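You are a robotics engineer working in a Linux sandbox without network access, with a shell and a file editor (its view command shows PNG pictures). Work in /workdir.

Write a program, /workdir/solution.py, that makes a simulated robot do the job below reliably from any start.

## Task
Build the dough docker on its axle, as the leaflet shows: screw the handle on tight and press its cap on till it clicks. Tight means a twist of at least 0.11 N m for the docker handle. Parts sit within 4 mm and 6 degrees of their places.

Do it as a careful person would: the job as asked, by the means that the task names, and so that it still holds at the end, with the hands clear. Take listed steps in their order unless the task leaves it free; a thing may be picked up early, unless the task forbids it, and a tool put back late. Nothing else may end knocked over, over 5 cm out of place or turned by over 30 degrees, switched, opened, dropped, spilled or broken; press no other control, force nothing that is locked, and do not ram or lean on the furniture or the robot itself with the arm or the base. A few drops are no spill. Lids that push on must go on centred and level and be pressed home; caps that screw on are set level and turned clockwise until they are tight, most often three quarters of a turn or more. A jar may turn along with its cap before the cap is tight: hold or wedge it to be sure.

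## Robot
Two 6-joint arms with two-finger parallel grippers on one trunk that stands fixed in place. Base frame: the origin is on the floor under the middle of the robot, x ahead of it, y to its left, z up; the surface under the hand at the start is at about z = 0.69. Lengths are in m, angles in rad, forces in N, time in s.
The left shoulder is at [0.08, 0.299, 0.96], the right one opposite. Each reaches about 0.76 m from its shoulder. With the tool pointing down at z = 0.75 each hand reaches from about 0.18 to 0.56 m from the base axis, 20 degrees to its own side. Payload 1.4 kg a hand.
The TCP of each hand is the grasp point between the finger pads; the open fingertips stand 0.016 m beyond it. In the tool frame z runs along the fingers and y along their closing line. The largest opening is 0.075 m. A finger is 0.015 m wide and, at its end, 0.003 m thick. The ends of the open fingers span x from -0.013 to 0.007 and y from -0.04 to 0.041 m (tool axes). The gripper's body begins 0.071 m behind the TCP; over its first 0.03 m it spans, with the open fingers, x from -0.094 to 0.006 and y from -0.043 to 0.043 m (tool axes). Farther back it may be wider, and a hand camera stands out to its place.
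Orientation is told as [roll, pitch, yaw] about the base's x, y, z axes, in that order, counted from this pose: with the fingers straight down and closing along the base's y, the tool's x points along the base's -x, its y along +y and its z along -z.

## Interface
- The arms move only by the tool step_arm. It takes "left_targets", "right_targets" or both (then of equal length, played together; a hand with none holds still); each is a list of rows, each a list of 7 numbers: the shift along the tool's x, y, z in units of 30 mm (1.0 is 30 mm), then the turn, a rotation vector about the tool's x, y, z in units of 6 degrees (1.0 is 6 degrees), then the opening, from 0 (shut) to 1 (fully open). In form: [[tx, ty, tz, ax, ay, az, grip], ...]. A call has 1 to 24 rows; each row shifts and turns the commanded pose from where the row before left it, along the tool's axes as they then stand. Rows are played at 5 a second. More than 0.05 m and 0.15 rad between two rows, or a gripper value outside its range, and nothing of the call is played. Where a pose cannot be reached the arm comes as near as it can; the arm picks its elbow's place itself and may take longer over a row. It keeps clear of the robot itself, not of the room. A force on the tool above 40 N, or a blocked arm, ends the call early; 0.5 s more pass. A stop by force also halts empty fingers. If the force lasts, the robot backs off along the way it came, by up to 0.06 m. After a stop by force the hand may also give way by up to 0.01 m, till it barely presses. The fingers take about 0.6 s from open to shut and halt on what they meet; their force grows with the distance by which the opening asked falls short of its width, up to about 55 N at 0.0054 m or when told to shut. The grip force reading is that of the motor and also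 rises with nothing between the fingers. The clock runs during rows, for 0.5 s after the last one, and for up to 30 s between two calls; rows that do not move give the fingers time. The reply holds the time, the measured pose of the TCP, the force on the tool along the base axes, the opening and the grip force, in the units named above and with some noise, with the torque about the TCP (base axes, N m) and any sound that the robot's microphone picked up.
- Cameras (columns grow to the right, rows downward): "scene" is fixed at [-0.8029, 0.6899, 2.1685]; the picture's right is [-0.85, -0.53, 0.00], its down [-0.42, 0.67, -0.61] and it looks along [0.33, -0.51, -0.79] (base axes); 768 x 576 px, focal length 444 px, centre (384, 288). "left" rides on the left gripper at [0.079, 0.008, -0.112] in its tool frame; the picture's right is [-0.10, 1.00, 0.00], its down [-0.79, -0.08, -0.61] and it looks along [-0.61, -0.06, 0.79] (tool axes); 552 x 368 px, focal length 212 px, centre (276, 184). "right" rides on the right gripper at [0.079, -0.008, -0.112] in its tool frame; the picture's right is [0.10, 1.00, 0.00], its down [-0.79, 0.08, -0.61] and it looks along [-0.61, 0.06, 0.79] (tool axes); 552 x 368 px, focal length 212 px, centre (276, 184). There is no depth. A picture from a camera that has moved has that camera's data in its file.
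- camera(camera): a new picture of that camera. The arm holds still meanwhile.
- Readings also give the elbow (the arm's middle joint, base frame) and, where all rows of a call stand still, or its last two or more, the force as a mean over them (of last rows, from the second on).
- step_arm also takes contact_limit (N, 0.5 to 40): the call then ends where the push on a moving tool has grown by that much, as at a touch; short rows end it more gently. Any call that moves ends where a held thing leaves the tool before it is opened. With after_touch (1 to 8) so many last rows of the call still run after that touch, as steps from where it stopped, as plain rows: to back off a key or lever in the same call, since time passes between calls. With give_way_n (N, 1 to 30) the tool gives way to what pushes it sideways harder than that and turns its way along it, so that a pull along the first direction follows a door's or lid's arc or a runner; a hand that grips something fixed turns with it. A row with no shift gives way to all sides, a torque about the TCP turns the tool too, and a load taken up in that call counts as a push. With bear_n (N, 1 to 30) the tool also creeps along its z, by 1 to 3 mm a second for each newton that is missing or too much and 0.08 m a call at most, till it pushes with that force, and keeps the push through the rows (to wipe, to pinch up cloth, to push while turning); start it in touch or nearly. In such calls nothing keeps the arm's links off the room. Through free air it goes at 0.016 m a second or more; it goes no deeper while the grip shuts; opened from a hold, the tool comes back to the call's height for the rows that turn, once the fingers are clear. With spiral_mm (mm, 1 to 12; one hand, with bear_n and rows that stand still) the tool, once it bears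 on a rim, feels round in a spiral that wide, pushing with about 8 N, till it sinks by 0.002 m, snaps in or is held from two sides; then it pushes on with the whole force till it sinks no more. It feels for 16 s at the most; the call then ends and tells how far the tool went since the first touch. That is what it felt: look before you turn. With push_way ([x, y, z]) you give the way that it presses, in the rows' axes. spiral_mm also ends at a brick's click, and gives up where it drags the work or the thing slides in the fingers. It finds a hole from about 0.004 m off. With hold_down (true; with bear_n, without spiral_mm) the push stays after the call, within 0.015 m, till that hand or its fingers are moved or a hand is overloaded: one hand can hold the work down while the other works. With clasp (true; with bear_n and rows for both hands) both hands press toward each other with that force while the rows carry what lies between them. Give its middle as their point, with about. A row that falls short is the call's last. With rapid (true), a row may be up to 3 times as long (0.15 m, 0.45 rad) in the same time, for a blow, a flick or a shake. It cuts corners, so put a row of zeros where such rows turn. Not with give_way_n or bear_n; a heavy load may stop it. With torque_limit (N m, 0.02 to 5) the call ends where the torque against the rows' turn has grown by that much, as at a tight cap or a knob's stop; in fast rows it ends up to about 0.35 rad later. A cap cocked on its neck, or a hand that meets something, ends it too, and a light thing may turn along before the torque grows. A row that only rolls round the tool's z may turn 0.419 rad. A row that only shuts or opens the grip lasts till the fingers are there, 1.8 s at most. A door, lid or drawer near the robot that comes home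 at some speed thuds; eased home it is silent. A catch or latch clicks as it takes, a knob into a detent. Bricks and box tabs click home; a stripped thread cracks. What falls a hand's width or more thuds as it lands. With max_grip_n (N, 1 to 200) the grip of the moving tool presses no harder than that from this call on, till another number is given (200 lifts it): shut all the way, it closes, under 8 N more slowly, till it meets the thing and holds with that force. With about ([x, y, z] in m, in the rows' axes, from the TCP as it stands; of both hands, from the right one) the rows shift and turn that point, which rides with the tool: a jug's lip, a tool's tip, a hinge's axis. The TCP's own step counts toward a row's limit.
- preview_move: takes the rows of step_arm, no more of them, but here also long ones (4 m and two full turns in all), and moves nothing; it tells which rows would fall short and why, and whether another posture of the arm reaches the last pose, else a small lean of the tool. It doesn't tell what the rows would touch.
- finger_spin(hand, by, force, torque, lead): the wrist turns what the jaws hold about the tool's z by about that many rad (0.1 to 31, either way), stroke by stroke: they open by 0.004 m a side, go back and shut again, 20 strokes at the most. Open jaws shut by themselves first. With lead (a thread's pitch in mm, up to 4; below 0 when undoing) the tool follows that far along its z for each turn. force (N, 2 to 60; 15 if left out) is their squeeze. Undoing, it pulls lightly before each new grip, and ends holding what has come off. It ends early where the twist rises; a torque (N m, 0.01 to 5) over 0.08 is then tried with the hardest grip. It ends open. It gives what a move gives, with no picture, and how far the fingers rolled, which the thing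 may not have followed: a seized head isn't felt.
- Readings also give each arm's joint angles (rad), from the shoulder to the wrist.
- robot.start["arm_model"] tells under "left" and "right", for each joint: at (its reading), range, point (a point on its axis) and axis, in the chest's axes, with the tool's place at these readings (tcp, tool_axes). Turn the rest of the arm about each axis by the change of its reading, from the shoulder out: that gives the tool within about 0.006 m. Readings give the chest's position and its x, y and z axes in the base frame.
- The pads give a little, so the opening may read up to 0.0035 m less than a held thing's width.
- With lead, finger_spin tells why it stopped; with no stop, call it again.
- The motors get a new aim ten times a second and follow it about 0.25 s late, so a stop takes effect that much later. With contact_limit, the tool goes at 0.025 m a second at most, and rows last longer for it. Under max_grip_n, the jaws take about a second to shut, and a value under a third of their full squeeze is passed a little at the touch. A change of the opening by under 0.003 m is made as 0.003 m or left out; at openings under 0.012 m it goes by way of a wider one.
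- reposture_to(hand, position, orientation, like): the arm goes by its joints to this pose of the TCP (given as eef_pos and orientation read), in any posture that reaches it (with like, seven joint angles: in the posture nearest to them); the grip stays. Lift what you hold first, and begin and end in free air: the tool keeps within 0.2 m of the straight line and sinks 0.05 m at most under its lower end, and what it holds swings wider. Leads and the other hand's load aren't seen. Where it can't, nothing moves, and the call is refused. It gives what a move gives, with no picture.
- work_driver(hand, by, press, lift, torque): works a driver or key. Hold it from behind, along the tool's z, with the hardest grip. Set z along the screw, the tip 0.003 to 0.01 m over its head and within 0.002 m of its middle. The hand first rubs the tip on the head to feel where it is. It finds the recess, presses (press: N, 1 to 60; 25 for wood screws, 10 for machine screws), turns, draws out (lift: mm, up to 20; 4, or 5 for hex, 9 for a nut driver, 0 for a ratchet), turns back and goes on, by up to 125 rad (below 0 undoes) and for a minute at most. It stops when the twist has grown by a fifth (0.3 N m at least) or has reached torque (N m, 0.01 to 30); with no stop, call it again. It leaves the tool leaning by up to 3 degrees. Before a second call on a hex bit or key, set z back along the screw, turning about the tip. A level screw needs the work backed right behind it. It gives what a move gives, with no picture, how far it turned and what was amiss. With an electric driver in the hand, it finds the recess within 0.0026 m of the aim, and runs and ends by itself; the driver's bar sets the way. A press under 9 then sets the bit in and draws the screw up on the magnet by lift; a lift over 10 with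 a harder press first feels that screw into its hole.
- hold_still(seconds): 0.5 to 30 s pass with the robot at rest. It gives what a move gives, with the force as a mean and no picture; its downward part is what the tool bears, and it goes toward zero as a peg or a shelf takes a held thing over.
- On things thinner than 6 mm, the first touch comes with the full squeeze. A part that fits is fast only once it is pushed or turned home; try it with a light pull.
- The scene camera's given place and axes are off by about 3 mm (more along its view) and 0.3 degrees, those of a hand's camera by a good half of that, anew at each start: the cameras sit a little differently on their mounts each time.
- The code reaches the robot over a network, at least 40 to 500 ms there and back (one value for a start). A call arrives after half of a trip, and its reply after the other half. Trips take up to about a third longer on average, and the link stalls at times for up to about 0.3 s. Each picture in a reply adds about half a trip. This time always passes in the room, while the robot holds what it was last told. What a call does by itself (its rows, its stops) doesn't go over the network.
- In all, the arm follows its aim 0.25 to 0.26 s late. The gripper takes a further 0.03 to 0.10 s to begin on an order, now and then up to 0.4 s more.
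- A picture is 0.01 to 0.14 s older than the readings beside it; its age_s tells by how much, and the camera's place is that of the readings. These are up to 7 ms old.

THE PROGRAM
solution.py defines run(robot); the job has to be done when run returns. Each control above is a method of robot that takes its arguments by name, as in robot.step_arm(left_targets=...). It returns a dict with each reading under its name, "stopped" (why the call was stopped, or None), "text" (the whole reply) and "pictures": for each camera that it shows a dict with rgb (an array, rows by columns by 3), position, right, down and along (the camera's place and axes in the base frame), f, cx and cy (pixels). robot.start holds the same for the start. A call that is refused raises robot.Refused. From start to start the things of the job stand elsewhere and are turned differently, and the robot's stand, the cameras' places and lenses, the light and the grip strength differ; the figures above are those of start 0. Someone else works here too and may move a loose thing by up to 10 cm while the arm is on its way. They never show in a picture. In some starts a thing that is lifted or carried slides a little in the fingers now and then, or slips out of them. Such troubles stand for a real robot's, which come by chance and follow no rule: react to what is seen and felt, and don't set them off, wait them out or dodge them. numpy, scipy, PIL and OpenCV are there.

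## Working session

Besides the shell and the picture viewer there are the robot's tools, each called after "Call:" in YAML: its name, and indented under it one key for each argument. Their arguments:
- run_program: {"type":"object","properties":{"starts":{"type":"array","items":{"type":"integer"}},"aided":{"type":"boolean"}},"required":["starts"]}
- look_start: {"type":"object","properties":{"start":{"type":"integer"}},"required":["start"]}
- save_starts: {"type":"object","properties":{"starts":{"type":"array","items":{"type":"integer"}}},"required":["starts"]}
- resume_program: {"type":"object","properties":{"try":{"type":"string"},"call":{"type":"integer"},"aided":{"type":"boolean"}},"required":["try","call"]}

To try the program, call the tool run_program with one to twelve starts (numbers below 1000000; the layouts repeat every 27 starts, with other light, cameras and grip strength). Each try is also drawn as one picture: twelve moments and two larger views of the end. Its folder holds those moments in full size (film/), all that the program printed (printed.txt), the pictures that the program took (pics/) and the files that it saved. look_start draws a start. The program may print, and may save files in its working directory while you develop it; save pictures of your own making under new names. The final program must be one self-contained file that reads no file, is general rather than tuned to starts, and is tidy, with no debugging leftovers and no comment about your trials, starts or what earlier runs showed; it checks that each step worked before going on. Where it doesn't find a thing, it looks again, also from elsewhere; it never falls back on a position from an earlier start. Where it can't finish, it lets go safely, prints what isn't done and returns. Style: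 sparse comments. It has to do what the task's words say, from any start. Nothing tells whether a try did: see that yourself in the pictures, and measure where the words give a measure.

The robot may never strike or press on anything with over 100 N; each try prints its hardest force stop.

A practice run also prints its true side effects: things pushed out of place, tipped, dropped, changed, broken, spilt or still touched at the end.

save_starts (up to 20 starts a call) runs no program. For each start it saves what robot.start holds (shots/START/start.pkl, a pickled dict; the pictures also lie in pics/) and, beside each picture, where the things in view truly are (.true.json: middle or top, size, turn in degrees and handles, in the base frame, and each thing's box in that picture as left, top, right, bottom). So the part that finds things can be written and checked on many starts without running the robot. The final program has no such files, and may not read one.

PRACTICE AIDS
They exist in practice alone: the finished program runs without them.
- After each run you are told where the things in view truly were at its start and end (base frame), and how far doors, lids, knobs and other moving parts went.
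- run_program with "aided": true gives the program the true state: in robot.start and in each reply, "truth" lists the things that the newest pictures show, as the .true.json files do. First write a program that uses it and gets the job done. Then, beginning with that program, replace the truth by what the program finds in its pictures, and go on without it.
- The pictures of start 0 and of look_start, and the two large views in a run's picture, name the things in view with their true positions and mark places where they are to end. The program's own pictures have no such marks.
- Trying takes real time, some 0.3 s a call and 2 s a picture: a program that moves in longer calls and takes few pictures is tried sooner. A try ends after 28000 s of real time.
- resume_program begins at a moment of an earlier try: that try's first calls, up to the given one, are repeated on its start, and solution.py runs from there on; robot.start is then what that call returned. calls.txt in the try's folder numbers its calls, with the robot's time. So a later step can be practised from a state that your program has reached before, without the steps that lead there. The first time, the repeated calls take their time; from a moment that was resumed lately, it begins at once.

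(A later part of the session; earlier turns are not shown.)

```bash
cd /workdir/dev; cat job.py
```

```text
STACK = ['flange'] + ['wheel', 'spacer'] * 6 + ['wheel', 'flange']
# Opening that the fingers read round each thing, and where it lies between them.
WIDTHS = {'wheel': 0.0328, 'flange': 0.0385, 'spacer': 0.0248, 'cap': 0.0245, 'handle': 0.0253}
PINCH, CLASP = np.array([0.0005, 0, 0.0135]), np.array([-0.004, 0, 0.0])
PERIODS = {'wheel': PIN_PITCH, 'handle': np.pi / 2, 'mounted': np.pi / 2}
SEATED, CROWN = TIP - 0.007, SHOULDER + 0.07
FINGERTIPS, TWIST = np.array([0.003, 0, 0.017]), 0.18
# How far off the axis a thing rests on its rim.
RIMS = {'flange': 0.011, 'handle': 0.0075, 'cap': 0.0045}
LIFT, LEANS = 0.055 * UP, (-0.1, 0.72)
ROOMY, TIGHT = 0.016, 0.007


def half(kind):
    return 0.035 if kind == 'handle' else SHAPES[kind][2] / 2


def radius_of(kind):
    return 0.018 if kind == 'handle' else reach_of(kind)


def opening(kind):
    return {'wheel': 0.0405, 'handle': 0.052}.get(kind) or WIDTHS[kind] + 0.013


def grip_point(kind):
    return CLASP if kind == 'handle' else PINCH


def bearing(arm, p):
    return np.arctan2(*(p - arm.base)[1::-1])


def snap(kind, yaw, spin):
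    """The nearest yaw at which the fingers meet a wheel between its pins, or the handle on its flats."""
    if kind not in PERIODS:
        return yaw
    return yaw + wrap(spin + (kind == 'wheel') * PIN_PITCH / 2 - yaw, PERIODS[kind])


class Held:
    """A thing in the fingers: its middle and axes in the tool's frame, with its x along the hand's heading."""

    def __init__(self, kind, p, axes):
        self.kind, self.p, self.axes, self.first = kind, p, axes, None

    def balls(self):
        ends = (-0.02, 0.02) if self.kind == 'handle' else (0.0,)
        return np.array([[*(self.p + z * self.axes[:, 2]), radius_of(self.kind)] for z in ends])

    def hull(self):
        return self.p + circle(radius_of(self.kind) + 0.003, (-half(self.kind) - 0.002, half(self.kind) + 0.002)) @ self.axes.T

    def lean(self):
        return np.arctan2(-self.axes[0, 2], -self.axes[2, 2])

    def carry(self, p, yaw):
        """The tool pose that holds the thing level at p, as far as the hand can lean."""
        R = rot([0, 0, yaw]) @ self.axes.T @ rot([0, self.lean() - np.clip(self.lean(), *LEANS), 0])
        return p - R @ self.p, R


class Eyes:
    """Finds the things and keeps the map of them up to date."""

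    SURVEY = [(0.35, 0.27, 1.0, 0, 0.15), (0.1, 0.36, 0.99, 0.4, 0.4), (-0.3, 0.25, 0.98, -0.3, 0.05), (-0.45, 0.36, 0.99, 0.4, 0.4),
              (-0.85, 0.3, 1.0, -0.2, 0.2), (-0.8, 0.4, 1.0, 0.5, 0.45), (-0.4, 0.33, 0.99, -0.6, 0.35)]

    def __init__(self, arms, room):
        self.arms, self.room, self.map = arms, room, Map(arms)
        self.tip, self.top = None, COLLAR

    def axis(self, z):
        return np.r_[self.tip.p[:2], z]

    def solid(self, picture, mark, spin=None):
        if picture.shows(mark.p) and norm(mark.p - picture.p) < 0.5:
            find = Outline(picture, mark.kind, mark.p, reach=0.008, spin=spin)
            self.note('   solid', mark.kind, find.misfit, find.uv - picture.pixels(mark.p))  #D
            if find.misfit < (0.5 if mark.kind in PERIODS else 0.42):
                return [find]
        return []

    def look(self, arm, target=None, most=6):
        """Take a picture, fit the map to it and return what it shows of each mark."""
        picture = arm.shoot()
        finds, block = [], self.room.block
        if arm.held:
            self.inspect(arm, picture)
            picture.hide(picture.tcp + arm.held.hull() @ picture.tool.T)
        if self.tip:
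            finds += self.solid(picture, self.tip, None if self.tip is target else self.tip.spin)
            if self.tip.kind == 'mounted':
                picture.hide(self.axis(0) + circle(0.02, (SHOULDER, CROWN + 0.012)))
            if self.top > COLLAR:
                picture.hide(self.axis(0) + circle(PIN_RADIUS + 0.003, (COLLAR - 0.002, self.top + 0.002)))
            finds += self.solid(picture, block, block.spin)
            picture.hide(self.axis(0) + circle(0.008, (BLOCK, TIP + 0.002)))
            picture.hide(block.p + square(0.039, 0.001, (0.001, -0.043)) @ rot([0, 0, block.spin]).T)
        for mark in self.map.of('handle'):
            finds += self.solid(picture, mark, None if mark is target else mark.spin)
        parts = find_parts(picture, most, target.p if target else None)
        if target and target.kind in SHAPES:
            find = Find(picture, target.kind, target.p, reach=0.009)
            self.note('   target', find.misfit, find.misfit < 5 and (find.plausible(0.88), find.uv - picture.pixels(target.p)))  #D
            if find.plausible(0.88):
                parts = [find] + [f for f in parts if norm(f.p - find.p) > 0.015]
        finds += [f for f in parts if self.tip or f.misfit < 0.64]
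        pairs = self.map.match(picture, finds)
        for i, find in enumerate(finds):
            if i not in pairs and find.kind in SHAPES and find.misfit < 0.64:
                pairs[i] = self.map.add(find.kind, find.p)
                self.note('   new', find.kind, find.p, find.misfit)  #D
        for i, mark in pairs.items():
            self.map.record(picture, mark, finds[i])
        self.map.keep(picture)
        self.note('look', arm.side, len(finds), len(pairs), picture.error.std() if pairs else '')  #D
        return {mark: finds[i] for i, mark in pairs.items()}

    def inspect(self, arm, picture):
        """Measure how the thing lies in the fingers now."""
        held, p, R = arm.held, picture.tcp, picture.tool
        if held.kind == 'handle':
            start, axes = held.first or (held.p, held.axes)
            find = Outline(picture, 'handle', p + R @ start, R @ axes, reach=0.02, spin=0.0, hinge=R[:, 1])
        else:
            find = Find(picture, held.kind, p + R @ held.p, R @ held.axes, spin=PIN_PITCH / 2)
        self.note('   held', find.misfit, ((find.p - p) @ R - held.p) @ held.axes * 1e3, turn_of(held.axes.T @ R.T @ find.up)[1], find.spin, 'w', arm.width, self.truth(find.p))  #D
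        held.p, held.axes = (find.p - p) @ R, R.T @ find.up
        if held.kind == 'wheel':
            held.axes = held.axes @ rot([0, 0, wrap(find.spin - PIN_PITCH / 2, PIN_PITCH)])
        held.first = held.first or (held.p, held.axes)

    def stacked(self, arm, kind, below):
        """Whether this part now lies on top of the stack."""
        picture, top = arm.shoot(), self.top + 2 * half(kind)
        if 'spacer' in (kind, below):
            rings = [ring[ring @ (picture.p - self.axis(top)) > 0] for ring in (circle(0.009, [0], 24), circle(0.0125, [0], 24) - 0.003 * UP)]
            blue = max(np.mean(picture.warmth_at(self.axis(top if kind == 'spacer' else self.top) + ring) < BLUE) for ring in rings[:1 + (kind == 'spacer')])
            self.note('stacked', kind, blue, self.truth(self.axis(top - half(kind))))  #D
            return (blue > 0.4) == (kind == 'spacer')
        picture.hide(self.axis(0) + circle(0.0055, (top, TIP)))
        find = Find(picture, kind, self.axis(top - half(kind)), reach=0.003)
        self.note('stacked', kind, find.misfit, (find.p - self.tip.p)[:2] * 1e3, self.truth(self.axis(top - half(kind))))  #D
        return find.misfit < 0.88 and norm((find.p - self.tip.p)[:2]) < 0.005

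    def mounted(self, arm, bottom):
        """Whether the handle stands on the axle; from now on it marks the axis."""
        old = self.tip
        self.tip = self.map.add('mounted', self.axis(bottom + 0.035), (0.003, 0.003, 0.001))
        old.here = False
        if self.tip in self.look(arm, self.tip):
            self.room.posts['axle'] = (self.tip.p, 0.018, CROWN + 0.005)
            return True
        self.tip.here, self.tip, old.here = False, old, True
        return False

    def survey(self):
        for arm in self.arms:
            self.room.travel(arm, np.r_[arm.q[0], Room.TUCKED, 1.57, 0])
            self.room.park(arm)
        for arm, side in zip(self.arms, (1, -1)):
            for way, out, z, turn, lean in self.SURVEY:
                q = arm.solve(np.r_[(arm.base + out * heading(side * way))[:2], z], tool(side * (way + turn), lean))
                if q is not None:
                    self.room.travel(arm, q)
                    self.look(arm, most=40)
            self.room.park(arm)
        self.map.adjust(2)
        pictures = self.map.pictures
        block = self.locate(pictures, 'block', *scan(pictures, 'rod', BLOCK, circle(0.03, [0], 6)))
        self.tip = block and self.locate(pictures, 'tip', np.r_[block.p[:2], TIP], 1.0)
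        if not self.tip:
            raise Trouble('the axle was not found')
        self.room.block = block
        self.room.posts['axle'] = (self.tip.p, 0.012, TIP)
        self.find_handle(pictures)

    def locate(self, pictures, kind, p, score):
        """A new mark for a solid, if the pictures agree on it."""
        finds = [(picture, Outline(picture, kind, p, reach=0.008, spin=0.0 if kind == 'tip' else None))
                 for picture in pictures if score > 0.05 and picture.shows(p) and norm(p - picture.p) < 0.55]
        self.note('locate', kind, p, score, [(round(float(f.misfit), 2), *map(float, (f.p - p)[:2].round(3))) for _, f in finds])  #D
        finds = [(picture, f) for picture, f in finds if f.misfit < (0.5 if kind == 'handle' else 0.42)]
        if len(finds) < 2:
            return None
        mark = self.map.add(kind, p)
        for picture, find in finds:
            self.map.record(picture, mark, find)
        mark.spin = np.angle(sum(np.exp(4j * f.spin) for _, f in finds)) / 4
        self.map.adjust(3)
        return mark

    def find_handle(self, pictures):
        taken = [(m.p, 0.06 if m.kind == 'block' else 0.022) for m in self.map.marks if m.here]
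        mark = self.locate(pictures, 'handle', *scan(pictures, 'handle', BOARD + 0.035, np.outer([-0.025, 0, 0.02], UP), taken))
        if mark:
            self.room.posts['handle'] = (mark.p, 0.018, BOARD + 0.07)

    def view(self, arm, p, turn=0.0):
        """Look at a place from near by, if this arm can."""
        for distance, lean, aside in itertools.product((0.25, 0.35), (0.15, 0.3, 0.45, 0.6), (turn, turn + 0.5, turn - 0.5)):
            yaw = bearing(arm, p) + aside
            R = tool(yaw, lean)
            q = arm.solve(p - distance * tool(yaw, lean + 0.3)[:, 2] - R @ arm.eye, R)
            if arm.ease(q) > ROOMY and self.room.clearance(arm, q, but=['arm']) > 0.025:
                self.room.park(self.arms[arm is self.arms[0]])
                self.room.travel(arm, q)
                self.look(arm, most=40)
                return True
        return False

    def search(self, kind, count, near):
        """Look round, beginning near this place, until the map holds so many of a kind; False if it never does."""
        block = self.room.block
        places = [np.r_[block.p[:2], BOARD] + rot([0, 0, block.spin]) @ [x, y, 0] for x in (-0.1, 0.13) for y in (-0.36, -0.14, 0.14, 0.36)]
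        for p, turn in itertools.product([np.r_[near[:2], BOARD]] + sorted(places, key=lambda p: norm(p - near)), (0.4, -0.4)):
            if len(self.map.of(kind)) >= count:
                break
            self.note('search', kind, p)  #D
            if any(self.view(arm, p, turn) for arm in sorted(self.arms, key=lambda a: norm(p - a.base))) and kind == 'handle':
                self.find_handle(self.map.pictures[-3:])
        return len(self.map.of(kind)) >= count

    def forget(self, mark):
        mark.here = False
        self.room.posts.pop(mark.kind, None)


class Job:
    """The steps of the leaflet. The left hand builds; either hand brings things within its reach."""

    def __init__(self, robot):
        self.left, self.right = self.arms = [Arm(robot, 'left'), Arm(robot, 'right')]
        self.room = Room(self.arms)
        self.eyes = Eyes(self.arms, self.room)
        self.map, self.staged, self.lost = self.eyes.map, None, None
        self.due = Counter(['handle', 'cap'] + STACK)
        self.note = self.eyes.note = robot.note  #D
        self.eyes.truth = self.truth = robot.truth_near  #D

    def trace(self, arm, what):  #D
        self.note(what, ' '.join(arm.trace)); arm.trace = []  #D
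  #D
    def leeway(self, arm, mark, R):
        """How much room the open hand has round a thing on the board, and straight up from there."""
        kind, p = mark.kind, mark.p - R @ grip_point(mark.kind)
        low = arm.solve(p, R)
        high = None if low is None else arm.solve(p + LIFT, R, low)
        if high is None:
            return -1.0
        but = ['arm', 'handle'] if kind == 'handle' else ['arm']
        (gap, heights), (upper, _) = [self.room.gaps(arm, q, opening(kind), but) for q in (low, high)]
        balls = hand_balls(opening(kind))
        gap, centres = np.minimum(gap, upper), p + balls[:, :3] @ R.T
        for other in self.map.marks:
            if other.here and other is not mark and other.kind in SHAPES:
                beside = norm(centres[:, :2] - other.p[:2]) - reach_of(other.kind)
                gap[:len(balls)] = np.minimum(gap[:len(balls)], outside(beside, centres[:, 2] - BOARD - 0.012) - balls[:, 3] + 0.004)
        gap[:6] += 0.008
        sight = self.room.fixed(np.linspace(mark.p, p + R @ arm.eye, 8)[1:], ['handle'])
        return min(gap.min(), heights[6:len(balls)].min() + 0.008, sight.min() + 0.006, arm.ease(low), arm.ease(high))

    def stance(self, arm, mark, lean):
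        """The most room for taking a thing at this lean, and the yaw that gives it."""
        best, ahead = (-1.0, None), bearing(arm, mark.p)
        if norm((mark.p - arm.base)[:2]) < 0.55 + 0.15 * lean:
            for yaw in dict.fromkeys(round(snap(mark.kind, ahead + 0.16 * k, mark.spin), 4) for k in sorted(range(-12, 13), key=abs)):
                best = max(best, (self.leeway(arm, mark, tool(yaw, lean)), yaw), key=lambda b: b[0])
                if best[0] > 0.02:
                    break
        return best

    def plan(self, mark):
        """The room there is for taking a thing, and with which arm, yaw and lean."""
        left, right, lean = self.left, self.right, self.lean_for(mark.kind)
        options = [(left, lean), (left, lean + 0.1), (right, 0.35), (left, 0.3), (right, 0.5), (left, 0.6), (right, 0.2),
                   (right, 0.6), (left, 0.7), (left, 0.15), (right, 0.7), (left, 0.0), (right, 0.05)]
        best = (-1.0,)
        for arm, lean in options:
            gap, yaw = self.stance(arm, mark, lean)
            best = max(best, (gap, arm, yaw, lean), key=lambda b: b[0])
            if gap > ROOMY:
                break
        self.note('plan', mark.kind, mark.p, best[0], best[1:] and (best[1].side, *map(float, best[2:])))  #D
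        return best

    def over_axle(self, held):
        """A yaw at which the left hand can do its work on the axle with this grip, or None."""
        arm, eyes = self.left, self.eyes
        if not 0.2 < held.lean() < 0.72:
            return None
        ahead = bearing(arm, eyes.tip.p)
        if held.kind == 'handle':
< truncated lines 297-359 >
...    if abs(ahead) < 0.002 and abs(aside) < 0.003 and high < 0.0016:
                break
            touch = self.land(arm, p, floor, 0.008 if wheel else 0.005 if abs(aside) < 0.004 else 0.012, 0.001)
            touch = None if wheel else touch
        return p

    def pick(self, mark, arm, yaw, lean):
        kind, R = mark.kind, tool(yaw, lean)
        self.room.park(self.arms[arm is self.left])
        mark.failures += 1
        arm.grip = (0.018 if kind == 'wheel' else opening(kind)) / OPENING
        self.room.travel(arm, arm.solve(mark.p - R @ grip_point(kind) + LIFT, R))
        p = self.straddle(arm, mark, yaw, lean)
        arm.jaws(0, max_grip_n=35)
        self.note('shut', arm.width, (arm.place_of(grip_point(kind)) - p) * 1e3, arm.force)  #D
        if abs(arm.width - WIDTHS[kind]) > 0.002:
            raise Trouble(f'the {kind} was not gripped well')
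        self.eyes.forget(mark)
        at, R = arm.pose()
        arm.held = Held(kind, (p - at) @ R * [1, 0, 1], R.T @ rot([0, 0, arm.yaw()]))
        self.rise(arm)
        self.eyes.look(arm)

    def rise(self, arm, lift=LIFT):
        """Take the hand straight up, or else up and back toward its shoulder."""
        p, R = arm.pose()
        goals = [p + lift - back * heading(bearing(arm, p)) for back in (0, 0.004, 0.01, 0.02)]
        arm.move(next((goal for goal in goals if arm.line(goal, R)), goals[0]), R)

    def free_spot(self, arm):
        """A mark on the board where this hand can set its load down and the left can take it well; and the yaw for that."""
        held, block = arm.held, self.room.block
        grid = np.mgrid[-0.15:0.151:0.02, -0.38:0.381:0.02, 0:1].reshape(3, -1).T @ rot([0, 0, block.spin]).T
        spots = grid + np.r_[block.p[:2], BOARD + half(held.kind)]
        for mark in self.map.marks:
            if mark.here and mark is not self.eyes.tip:
                spots = spots[norm((spots - mark.p)[:, :2]) > radius_of(held.kind) + (0.08 if mark is block else radius_of(mark.kind) + 0.022)]
        cost = 0.3 * norm(spots - arm.pose()[0]) + sum(np.abs(norm((spots - a.base)[:, :2]) - 0.42) for a in (arm, self.left))
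        if self.staged:
            cost -= norm(spots - self.staged.p) < 0.012
        best, lean = (TIGHT, None), self.lean_for(held.kind)
        for p in spots[np.argsort(cost)][:120]:
            mark = Mark(held.kind, p, (0.004, 0.004, 2e-4))
            mark.spin = snap(held.kind, 0, 0) + bearing(self.left, p)
            gap, yaw = self.stance(arm, mark, np.clip(held.lean(), *LEANS))
            if gap > best[0]:
                best = max(best, (min(gap, self.stance(self.left, mark, lean)[0]), (mark, yaw)), key=lambda b: b[0])
            if best[0] > 0.02:
                break
        if not best[1]:
            raise Trouble('no free place to set a thing down')
        self.note('put', best[1][0].p, best[1][1], best[0])  #D
        return best[1]

    def put(self, arm):
        held = arm.held
        mark, yaw = self.free_spot(arm)
        self.room.park(self.arms[arm is self.left])
        self.room.travel(arm, arm.solve(*held.carry(mark.p + LIFT, yaw)))
        self.eyes.look(arm)
        arm.glide(*held.carry(mark.p + 0.01 * UP, yaw), step=0.006)
        arm.sink(held.p, mark.p[2] - 0.01)
        self.trace(arm, 'set')  #D
        self.staged = self.map.add(held.kind, np.r_[arm.place_of(held.p)[:2], mark.p[2]], mark.spread)
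        self.staged.spin = mark.spin
        arm.release(opening(held.kind))
        self.rise(arm)
        if held.kind == 'handle':
            self.room.posts['handle'] = (self.staged.p, 0.018, BOARD + 0.07)
        self.sight(arm, self.staged)

    def choose(self, kind):
        """The thing of this kind to take next, with its plan."""
        if self.lost is not None or not self.map.of(kind):
            self.eyes.search(kind, self.due[kind], self.eyes.tip.p if self.lost is None else self.lost)
            self.lost = None
        if not self.map.of(kind):
            raise Trouble(f'no {kind} was found')
        best = (-1.0,)
        for mark in sorted(self.map.of(kind), key=lambda m: (m.failures, m is not self.staged, norm(m.p - self.eyes.tip.p))):
            gap, *plan = self.plan(mark)
            best = max(best, (gap, mark, *plan), key=lambda b: b[0])
            if gap > ROOMY:
                break
        if best[0] < TIGHT:
            raise Trouble(f'a {kind} cannot be reached')
        return best[1:]

    def fetch(self, kind):
        """Get a thing of this kind into the left hand; returns the yaw for the work on the axle."""
        for _ in range(3):
            mark, arm, yaw, lean = self.choose(kind)
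            self.pick(mark, arm, yaw, lean)
            yaw = self.over_axle(arm.held) if arm is self.left else None
            if yaw is not None:
                return yaw
            self.put(arm)
        raise Trouble(f'the {kind} could not be brought to the axle')

    def hover(self, yaw, top, aside):
        """Hold the thing over the axle, so far ahead and to the left of it, with its underside just over this height."""
        arm, eyes, held = self.left, self.eyes, self.left.held
        low, shift = top + half(held.kind) + 0.006, rot([0, 0, yaw]) @ np.r_[aside, 0]
        if norm(arm.place_of(held.p) - eyes.axis(low)) > 0.04:
            self.room.travel(arm, arm.solve(*held.carry(eyes.axis(low + 0.025), yaw)))
        else:
            self.rise(arm, 0.008 * UP)
            arm.move(*held.carry(eyes.axis(low + 0.025), yaw))
        eyes.look(arm)
        arm.move(*held.carry(eyes.axis(low) + shift, yaw), step=0.005)
        eyes.look(arm)
        aim = eyes.axis(top + half(held.kind)) + shift
        arm.centre(held.p, aim, 0.006)
        self.note('hover', aside, eyes.tip.p, self.truth(eyes.axis(0.81)))  #D
        return aim

    def gauge(self, yaw, top):
        """Rest the held thing's rim on top of the axle; returns the height that the model gives for its underside there."""
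        arm, held = self.left, self.left.held
        if arm.sink(held.p, self.hover(yaw, top, (0, RIMS[held.kind]))[2] - 0.009):
            raise Trouble('the top of the axle was not felt')
        self.trace(arm, 'gauge')  #D
        touch = Touch(arm, held.p - half(held.kind) * held.axes[:, 2], top)
        self.note('gauged', touch.excess()[0] * 1e3)  #D
        if held.kind == 'flange':
            self.map.feel(touch)
        return top + touch.excess()[0]

    def mate(self, yaw, top, depth):
        """Slip the held thing over the top of the axle, at least this deep."""
        arm = self.left
        for aside in ((0, 0), (0.0025, 0), (-0.0025, 0), (0, 0.002), (0, -0.002), (0.005, 0), (-0.005, 0)):
            aim = self.hover(yaw, top, aside) - depth * UP
            free = arm.sink(arm.held.p, aim[2])
            self.trace(arm, 'mate')  #D
            if free:
                return aim
        raise Trouble(f'the {arm.held.kind} does not go on')

    def back_off(self, width):
        """Let go and draw the hand back from the axle."""
        arm = self.left
        arm.release(width)
        p, R = arm.pose()
        if norm((p - self.eyes.tip.p)[:2]) < 0.035:
            arm.move(p - 0.05 * heading(arm.yaw()) + 0.015 * UP, R)

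    def slide_on(self, yaw):
        """Put the held part over the tip and take it down as far as the hand can follow."""
        arm, held, eyes = self.left, self.left.held, self.eyes
        if eyes.top == COLLAR:
            self.gauge(yaw, TIP)
        aim = np.r_[self.mate(yaw, TIP, 0.01)[:2], max(eyes.top + half(held.kind) + 0.006, TIP - 0.062)]
        R = arm.pose()[1]
        arm.glide(aim - R @ held.p, R, step=0.004, pressing=True)
        self.note('lower', aim[2], (arm.place_of(held.p) - aim) * 1e3, arm.force)  #D
        self.back_off(opening(held.kind))

    def thread(self, kind, below):
        arm, eyes = self.left, self.eyes
        yaw, sure = self.fetch(kind), True
        try:
            self.slide_on(yaw)
        except Dropped as trouble:
            if norm((trouble.place - eyes.tip.p)[:2]) > 0.04:
                raise
            self.note('DROPPED', trouble, arm.place_of(PINCH))  #D
            self.back_off(opening(kind))
            R, sure = tool(yaw, self.lean_for(kind)), False
            self.room.travel(arm, arm.solve(eyes.axis(max(eyes.top + 0.025, TIP - 0.045)) - 0.05 * heading(yaw) - R @ PINCH, R))
        seen, known = eyes.stacked(arm, kind, below), len(self.map.of(kind))
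        if not (sure and seen) and (eyes.search(kind, max(known + 1, self.due[kind]), eyes.tip.p) or not (sure or seen)):
            raise Trouble(f'the {kind} is not on the axle')
        self.due[kind] -= 1
        eyes.top += 2 * half(kind)
        self.room.posts['stack'] = (eyes.tip.p, PIN_RADIUS, eyes.top)

    def swing(self, grip, z, yaw, **options):
        """Take the hand round the axle to this yaw; False where the twist stops it."""
        arm = self.left
        path, start = [arm.q], arm.yaw()
        for turn in np.linspace(0, wrap(yaw - start), int(abs(wrap(yaw - start)) / 0.09) + 2)[1:]:
            path.append(arm.solve(*grip.carry(self.eyes.axis(z), start + turn), path[-1]))
            if path[-1] is None:
                raise Trouble('the hand cannot go round the axle')
        return arm.follow(path[1:], rest=2, **options)

    def seat_handle(self):
        arm = self.left
        yaw = self.fetch('handle')
        aim = self.mate(yaw, self.gauge(yaw, TIP), 0.004)
        arm.sink(arm.held.p, aim[2] - 0.008)
        self.trace(arm, 'seat')  #D
        self.swing(arm.held, arm.place_of(arm.held.p)[2] - 0.001, yaw - np.pi / 2, pressing=True, torque_limit=TWIST)
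        self.note('first stroke', arm.place_of(arm.held.p), arm.yaw(), arm.force, arm.torque)  #D
        self.back_off(opening('handle'))
        if not self.eyes.mounted(arm, SEATED):
            self.lost = self.eyes.tip.p
            raise Trouble('the handle did not stay on the axle')
        self.note('seated', self.eyes.tip.p, self.eyes.tip.spin, self.truth(self.eyes.tip.p))  #D

    def tighten(self):
        arm, eyes = self.left, self.eyes
        grip = Held('handle', CLASP, tool(0, self.lean_for('handle')).T)
        first, z, stops = self.over_axle(grip), SEATED + 0.034, 0
        if first is None:
            raise Trouble('the hand cannot go round the axle')
        yaw = snap('handle', first - np.pi / 4 + 0.15, eyes.tip.spin)
        p, R = grip.carry(eyes.axis(z), yaw)
        arm.grip = opening('handle') / OPENING
        self.room.travel(arm, arm.solve(p - 0.05 * heading(yaw) + 0.015 * UP, R))
        arm.move(p, R)
        for _ in range(40):
            arm.centre(CLASP, eyes.axis(z), within=0.003)
            arm.jaws(0, max_grip_n=35)
            if abs(arm.width - WIDTHS['handle']) > 0.003:
                raise Trouble('the handle was not gripped well')
            start = arm.yaw()
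            free = self.swing(grip, z, min(first - np.pi / 2, start - 0.3), pressing=True, torque_limit=TWIST)
            stops = 0 if free else stops + 1 if start - arm.yaw() < 0.2 else 1
            self.note('stroke', start, arm.yaw(), stops, (arm.place_of(CLASP) - eyes.axis(z)) * 1e3, arm.width, arm.force, arm.torque)  #D
            arm.release(opening('handle'))
            if stops == 2:
                break
            self.swing(grip, z, snap('handle', first - np.pi / 4 + 0.15, arm.yaw()))
        else:
            raise Trouble('the handle does not get tight')
        self.back_off(opening('handle'))
        if not eyes.mounted(arm, SHOULDER):
            raise Trouble('the handle is not seen on the axle')
        self.note('tight', eyes.tip.p, eyes.tip.spin, self.truth(eyes.tip.p))  #D

    def fit_cap(self):
        arm = self.left
        yaw = self.fetch('cap')
        self.mate(yaw, self.gauge(yaw, CROWN), 0.003)
        self.clicks = arm.clicks
        arm.push(15)
        self.note('pushed', arm.clicks - self.clicks, arm.place_of(arm.held.p), arm.force)  #D
        self.back_off(opening('cap'))
        picture = arm.shoot()  #D
        self.note('cap', self.truth(self.eyes.axis(CROWN)))  #D
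        self.room.posts['axle'] = (self.eyes.tip.p, 0.018, CROWN + 0.006)

    def press_cap(self):
        arm, eyes = self.left, self.eyes
        tips = Held('cap', FINGERTIPS, tool(0, self.lean_for('cap')).T)
        for force in (15, 19, 23):
            if arm.clicks > self.clicks:
                return
            p, R = tips.carry(eyes.axis(CROWN + 0.012), self.over_axle(tips))
            arm.grip = 0.0
            self.room.travel(arm, arm.solve(p + 0.02 * UP, R))
            eyes.look(arm)
            arm.move(p, R, step=0.005)
            arm.centre(FINGERTIPS, eyes.axis(CROWN + 0.004), 0.006)
            arm.push(force)
            self.note('pressed', arm.clicks - self.clicks, arm.place_of(FINGERTIPS), arm.force)  #D
            arm.move(p + 0.02 * UP, R)
        if arm.clicks == self.clicks:
            raise Trouble('the cap did not click')

    def recover(self):
        """Get both hands empty and into free air."""
        for arm in self.arms:
            p, R = arm.pose()
            close = self.eyes.tip and norm((p - self.eyes.tip.p)[:2]) < 0.035
            if arm.held:
                clear = self.room.posts['axle'][2] + half(arm.held.kind) + 0.025 if close else BOARD + half(arm.held.kind) + 0.04
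                if p[2] < clear:
                    self.rise(arm, (clear + 0.013 - p[2]) * UP)
                self.put(arm)
            elif close:
                self.back_off(0.055)
            elif p[2] < BOARD + 0.06:
                arm.release(arm.width + 0.008 if arm.grip < 0.01 and arm.width > 0.01 else max(arm.width, 0.015))
                self.rise(arm)

    def attempt(self, step, *what):
        for tries in range(8):
            try:
                if tries:
                    self.recover()
                return step(*what)
            except Trouble as trouble:
                self.note('TROUBLE', trouble)  #D
                last = trouble
                if isinstance(trouble, Dropped):
                    self.lost = trouble.place
        raise last

    def build(self):
        self.eyes.survey()
        for m in self.map.marks: self.note(m.kind, m.hits, m.p, m.spin, self.truth(m.p))  #D
        for kind, count in self.due.items():
            self.eyes.search(kind, count, self.eyes.tip.p)
        for kind, below in zip(STACK, [None] + STACK):
            self.attempt(self.thread, kind, below)
        for step in (self.seat_handle, self.tighten, self.fit_cap, self.press_cap):
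            self.attempt(step)
        for arm in self.arms:
            self.room.park(arm)


def run(robot):
    robot = Rec(robot)  #D
    job = Job(robot)
    try:
        job.build()
    except Trouble as trouble:
        print(f'Not done: {trouble}.')
    except Exception:  #D
        import traceback; robot.note(traceback.format_exc())  #D
    robot.note('END'); robot.save(); print(' ' * 2500)  #D
```

```bash
cd /workdir/dev; sed -n 290,365p job.py; cat room.py rec.py
```

```text
    def over_axle(self, held):
        """A yaw at which the left hand can do its work on the axle with this grip, or None."""
        arm, eyes = self.left, self.eyes
        if not 0.2 < held.lean() < 0.72:
            return None
        ahead = bearing(arm, eyes.tip.p)
        if held.kind == 'handle':
            yaws, turns, heights = ahead + np.pi / 4 + np.array([0, -0.15, 0.15, -0.3]), (0.15, -0.8, -1.75), (TIP + 0.06, TIP + 0.02)
        else:
            yaws = [snap('wheel', ahead - 0.25, self.room.block.spin) + k * PIN_PITCH for k in (0, 1, -1)]
            turns, heights = (0,), (TIP + 0.1, TIP + 0.05) if held.kind == 'cap' else (TIP + 0.035, TIP - 0.065)
        for yaw in yaws:
            postures = (arm.solve(*held.carry(eyes.axis(z), yaw + turn)) for z in heights for turn in turns)
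            if all(arm.ease(q) > 0.012 and self.room.gaps(arm, q, 0.06, ['arm', 'axle', 'stack'])[0].min() > 0.012 for q in postures):
                return yaw
        return None

    def lean_for(self, kind):
        for lean in (0.38, 0.45, 0.52, 0.59):
            if self.over_axle(Held(kind, grip_point(kind), tool(0, lean - 0.04).T)) is not None:
                return lean
        return 0.65

    def sight(self, arm, mark, touch=None):
        """Where the thing lies as seen from the hand; a touch counts unless a finger may have met the thing instead."""
        find = self.eyes.look(arm, mark).get(mark)
        if not find:
            self.eyes.forget(mark)
            self.lost = mark.p
            raise Trouble(f'the {mark.kind} is not where it was')
        excess = 0.0
        if touch and abs(self.offset(arm, mark.p)[1]) < 0.005:
            self.note('touch', touch.excess()[0] * 1e3)  #D
            excess = self.map.feel(touch)
        return self.map.pictures[-1].hit(find.uv, mark.p[2] + excess)

    def offset(self, arm, p):
        """How far the fingers are ahead of a place, to its left and above it."""
        return (arm.place_of(PINCH) - p) @ rot([0, 0, arm.yaw()])

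    def land(self, arm, p, floor, above, within):
        """Set the fingertips down either side of a place, on what stands this high there."""
        tip = arm.fingertip()
        arm.centre(PINCH, np.r_[p[:2], floor + (arm.place_of(PINCH) - arm.place_of(tip))[2]], above, within)
        free = arm.sink(tip, floor - 0.007)
        self.trace(arm, 'land')  #D
        self.note('landed', self.offset(arm, p) * 1e3, 'tip %.1f' % (1e3 * (arm.place_of(tip)[2] - floor)), arm.force, self.truth(p))  #D
        return None if free else Touch(arm, tip, floor)

    def straddle(self, arm, mark, yaw, lean):
        """Bring the open fingers down round a thing: a touch tells the height, a look the place."""
        kind, wheel, p = mark.kind, mark.kind == 'wheel', self.sight(arm, mark)
        R = tool(snap(kind, yaw, mark.spin), lean)
        arm.glide(p - R @ grip_point(kind) + 0.022 * UP, R, step=0.006)
        if kind == 'handle':
            p = self.sight(arm, mark)
            arm.glide(p - R @ CLASP, R, step=0.005)
            p = self.sight(arm, mark)
            arm.centre(CLASP, p)
            return p
        touch = self.land(arm, p, BOARD + 0.009 * wheel, 0.008 if wheel else 0.012, 0.002)
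        if wheel:
            arm.centre(PINCH, arm.place_of(PINCH), 0.0045, 1)
            arm.jaws(opening(kind))
        floor = BOARD + 0.0042 * wheel
        for _ in range(3):
            p = self.sight(arm, mark, touch)
            (ahead, aside, _), high = self.offset(arm, p), arm.place_of(arm.fingertip())[2] - floor
            self.note('seen', self.offset(arm, p) * 1e3, high * 1e3)  #D
            if abs(ahead) < 0.002 and abs(aside) < 0.003 and high < 0.0016:
                break
            touch = self.land(arm, p, floor, 0.008 if wheel else 0.005 if abs(aside) < 0.004 else 0.012, 0.001)
            touch = None if wheel else touch
        return p

    def pick(self, mark, arm, yaw, lean):


def hand_balls(width):
    """Centres (tool axes) and radii of balls that cover the hand, fingertips first."""
    finger = np.array([[0.001, 0.002, 0.012, 0.005], [-0.005, 0.006, -0.008, 0.011], [-0.012, 0.014, -0.032, 0.02],
                       [-0.018, 0.02, -0.058, 0.022], [-0.045, 0.01, -0.06, 0.018]]) + [0, width / 2, 0, 0]
    half = np.vstack([finger, [[x, 0.028, -0.086, 0.018] for x in (-0.08, -0.045, -0.01)]])
    body = [[-0.044, 0, -0.12, 0.045], [-0.044, 0, -0.17, 0.045], [0.03, 0, -0.12, 0.03], [0.088, 0, -0.125, 0.032]]
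    return np.vstack([np.stack([half, half * [1, -1, 1, 1]], 1).reshape(-1, 4), body])


def arm_balls(arm, q, width):
    """Balls over the hand, its load and the forearm: true centres, centres as read, and radii."""
    hand = np.vstack([hand_balls(width)] + ([arm.held.balls()] if arm.held else []))
    read, read_axes, _, P = arm.chain(q)
    p, R = arm.model(q)[:2]
    forearm = [P[4], P[3], 0.7 * P[3] + 0.3 * P[2], 0.4 * P[3] + 0.6 * P[2]]
    return (np.vstack([p + hand[:, :3] @ R.T, forearm]), np.vstack([read + hand[:, :3] @ read_axes.T, forearm]),
            np.r_[hand[:, 3], [0.05] * 4])


def outside(*sides):
    """Distance from a box or post, given the distances beyond each pair of its sides."""
    sides = np.stack(np.broadcast_arrays(*sides), -1)
    return norm(np.maximum(sides, 0)) + np.minimum(sides.max(-1), 0)


class Room:
    """What the arms must keep clear of, and routes round it."""

    TUCKED = np.array([-0.15, 1.7, 1.2])

    def __init__(self, arms):
        self.arms, self.posts, self.block = arms, {}, None

    def fixed(self, points, but=()):
        """Distance of each point from the posts, the block, the leaflet and the wall."""
        x, y, z = points.T
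        gaps = [outside(np.hypot(x - p[0], y - p[1]) - radius, z - top)
                for name, (p, radius, top) in self.posts.items() if name not in but]
        if self.block:
            x, y, z = ((points - self.block.p) @ rot([0, 0, self.block.spin])).T
            gaps += [outside(np.abs(x) - 0.038, np.abs(y) - 0.038, z), 0.425 - x,
                     np.max([0.45 * (z + 0.045) - 0.89 * (x - 0.225), np.abs(y) - 0.21, z - 0.215], 0)]
        else:
            gaps.append(z - TIP)
        return np.min(gaps, 0)

    def gaps(self, arm, q, width=None, but=()):
        """Each ball's distance from the things round it and the robot itself; then its height over the board."""
        centres, read, radii = arm_balls(arm, q, width or (arm.width if arm.held else arm.grip * OPENING))
        x, y, z = read.T
        gaps = [outside(x - 0.145, np.abs(y) - 0.47, np.abs(z - 0.845) - 0.045), np.hypot(x + 0.08, y) - 0.05,
                outside(np.hypot(x - 0.06, np.abs(y) - 0.3) - 0.055, np.abs(z - 0.95) - 0.06)]
        gaps.append(self.fixed(centres, but))
        if 'arm' not in but:
            other = self.arms[arm is self.arms[0]]
            if not np.array_equal(other.covered[0], other.q):
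                other.covered = (other.q, *arm_balls(other, other.q, other.width))
            gaps.append((norm(centres[:, None] - other.covered[1]) - other.covered[3]).min(1) - 0.015)
        return np.min(gaps, 0) - radii, centres[:, 2] - radii - BOARD

    def clearance(self, arm, q, **how):
        return min(g.min() for g in self.gaps(arm, q, **how))

    def vias(self, arm, start, goal):
        """Postures to go round by: over the straight way, and for an empty hand also drawn in toward the shoulder."""
        dice = np.random.default_rng(0)
        (p, R), (to, axes) = arm.model(start)[:2], arm.model(goal)[:2]
        vias = []
        for t in np.clip(dice.uniform(-0.3, 1.3, 90), 0, 1):
            at = p + t * (to - p) + dice.normal(size=3) * dice.uniform(0, 0.07)
            at[2] += dice.uniform() * (max(p[2], to[2], TIP) + 0.07 - at[2])
            vias.append(arm.solve(at, rot(t * turn_of(axes @ R.T)) @ R, start + t * (goal - start)))
        drawn = start + (goal - start) * np.clip(dice.uniform(-0.3, 1.3, (20 if arm.held else 120, 1)), 0, 1)
        drawn[:, 1:4] += dice.uniform(0, 1, (len(drawn), 1)) * (self.TUCKED - drawn[:, 1:4])
        drawn += dice.normal(size=drawn.shape) * [0.2, 0.15, 0.25, 0.2, 0.1, 0.1]
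        vias += list(np.clip(drawn, arm.limits[:, 0] + 0.1, arm.limits[:, 1] - 0.1))
        return [q for q in vias if q is not None and q[2] > 0.65]

    def route(self, arm, start, goal, margin):
        """Corners of a short clear way in joint space, or None."""
        ends = [(q, self.clearance(arm, q) - 0.003) for q in (start, goal)]

        def clear(q):
            return self.clearance(arm, q) > min([margin] + [gap + 2 * margin * norm(q - end) for end, gap in ends])

        def passable(a, b):
            return all(clear(q) for q in np.linspace(a, b, int(np.abs(b - a).max() / 0.04) + 2))

        def length(*corners):
            return norm(np.diff(corners, axis=0) * [1, 1, 1, 0.3, 0.3, 0.3]).sum()

        if passable(start, goal):
            return [start, goal]
        outs, backs = [], []
        for via in sorted(filter(clear, self.vias(arm, start, goal)), key=lambda q: length(start, q, goal)):
            out, back = passable(start, via), passable(goal, via)
            if out and back:
                return [start, via, goal]
            outs += [via] * out
            backs += [via] * back
        pairs = sorted(itertools.product(outs, backs), key=lambda pair: length(start, *pair, goal))
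        return next(([start, a, b, goal] for a, b in pairs[:150] if passable(a, b)), None)

    def travel(self, arm, goal):
        if goal is None:
            raise Trouble('a place is out of reach')
        corners = self.route(arm, arm.q, goal, 0.025) or self.route(arm, arm.q, goal, 0.012)
        if corners is None:
            raise Trouble('no clear way')
        path = []
        for a, b in zip(corners, corners[1:]):
            count = int(np.abs(b - a).max() / 0.055) + 2
            path += [a + (b - a) * (0.6 * t + 0.4 * t * t * (3 - 2 * t)) for t in np.arange(1, count + 1) / count] + [b]
        if not arm.follow(path):
            raise Trouble('the arm was stopped')
        if np.abs(arm.q - goal).max() > 0.03:
            arm.follow(np.linspace(arm.q, goal, 5)[1:])

    def park(self, arm):
        goal = np.r_[-0.5, self.TUCKED, 1.57, 0]
        if np.abs(arm.q - goal).max() > 0.1:
            self.travel(arm, goal)


import pickle, time
class Rec:
    def __init__(s, robot):
        s._r=robot; s.start=robot.start; s.Refused=robot.Refused; s.log=[('start',{},robot.start)]; s.n=0; s.out=open('notes.txt','w')
    def __getattr__(s,n):
        f=getattr(s._r,n)
        def g(**kw):
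            r=f(**kw); s.n+=1; k=dict(r)
            if r.get('pictures'):
                k['pictures']={a:dict(c,rgb=cv2.imencode('.png',c['rgb'])[1]) for a,c in r['pictures'].items()}
            if 'truth' in r and r['truth']: s.truth=r['truth']
            s.log.append((n,kw,k))
            if r.get('stopped'): s.note('STOP',n,r['stopped'])
            extra=[l for l in r.get('text','').split('\n') if l and not l.startswith(('clock','left_','right_','chest','left joints','right joints'))]
            extra=[l for l in extra if any(w in l for w in ('heard','short','stopped','left the','meet'))]
            if extra and n!='camera': s.note('TEXT',n,' | '.join(extra))
            return r
        return g
    def note(s,*a):
        with np.printoptions(precision=4,suppress=True,linewidth=200):
            print('[%d]'%s.n,*[round(float(x),4) if isinstance(x,(float,np.floating)) else x for x in a],file=s.out,flush=True)
    def truth_near(s,p):
        T=s.__dict__.get('truth') or s.start.get('truth')
        if not T: return ''
        t=min(T,key=lambda t:norm(p-t['centre']))
        return 'TRUE %s d=%s yaw %s tilt %s'%(t['name'].split()[-1],((p-t['centre'])*1e3).round(1),t['yaw'],t['tilt'])
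    def save(s):
        pickle.dump(s.log,open('log.pkl','wb'))
```

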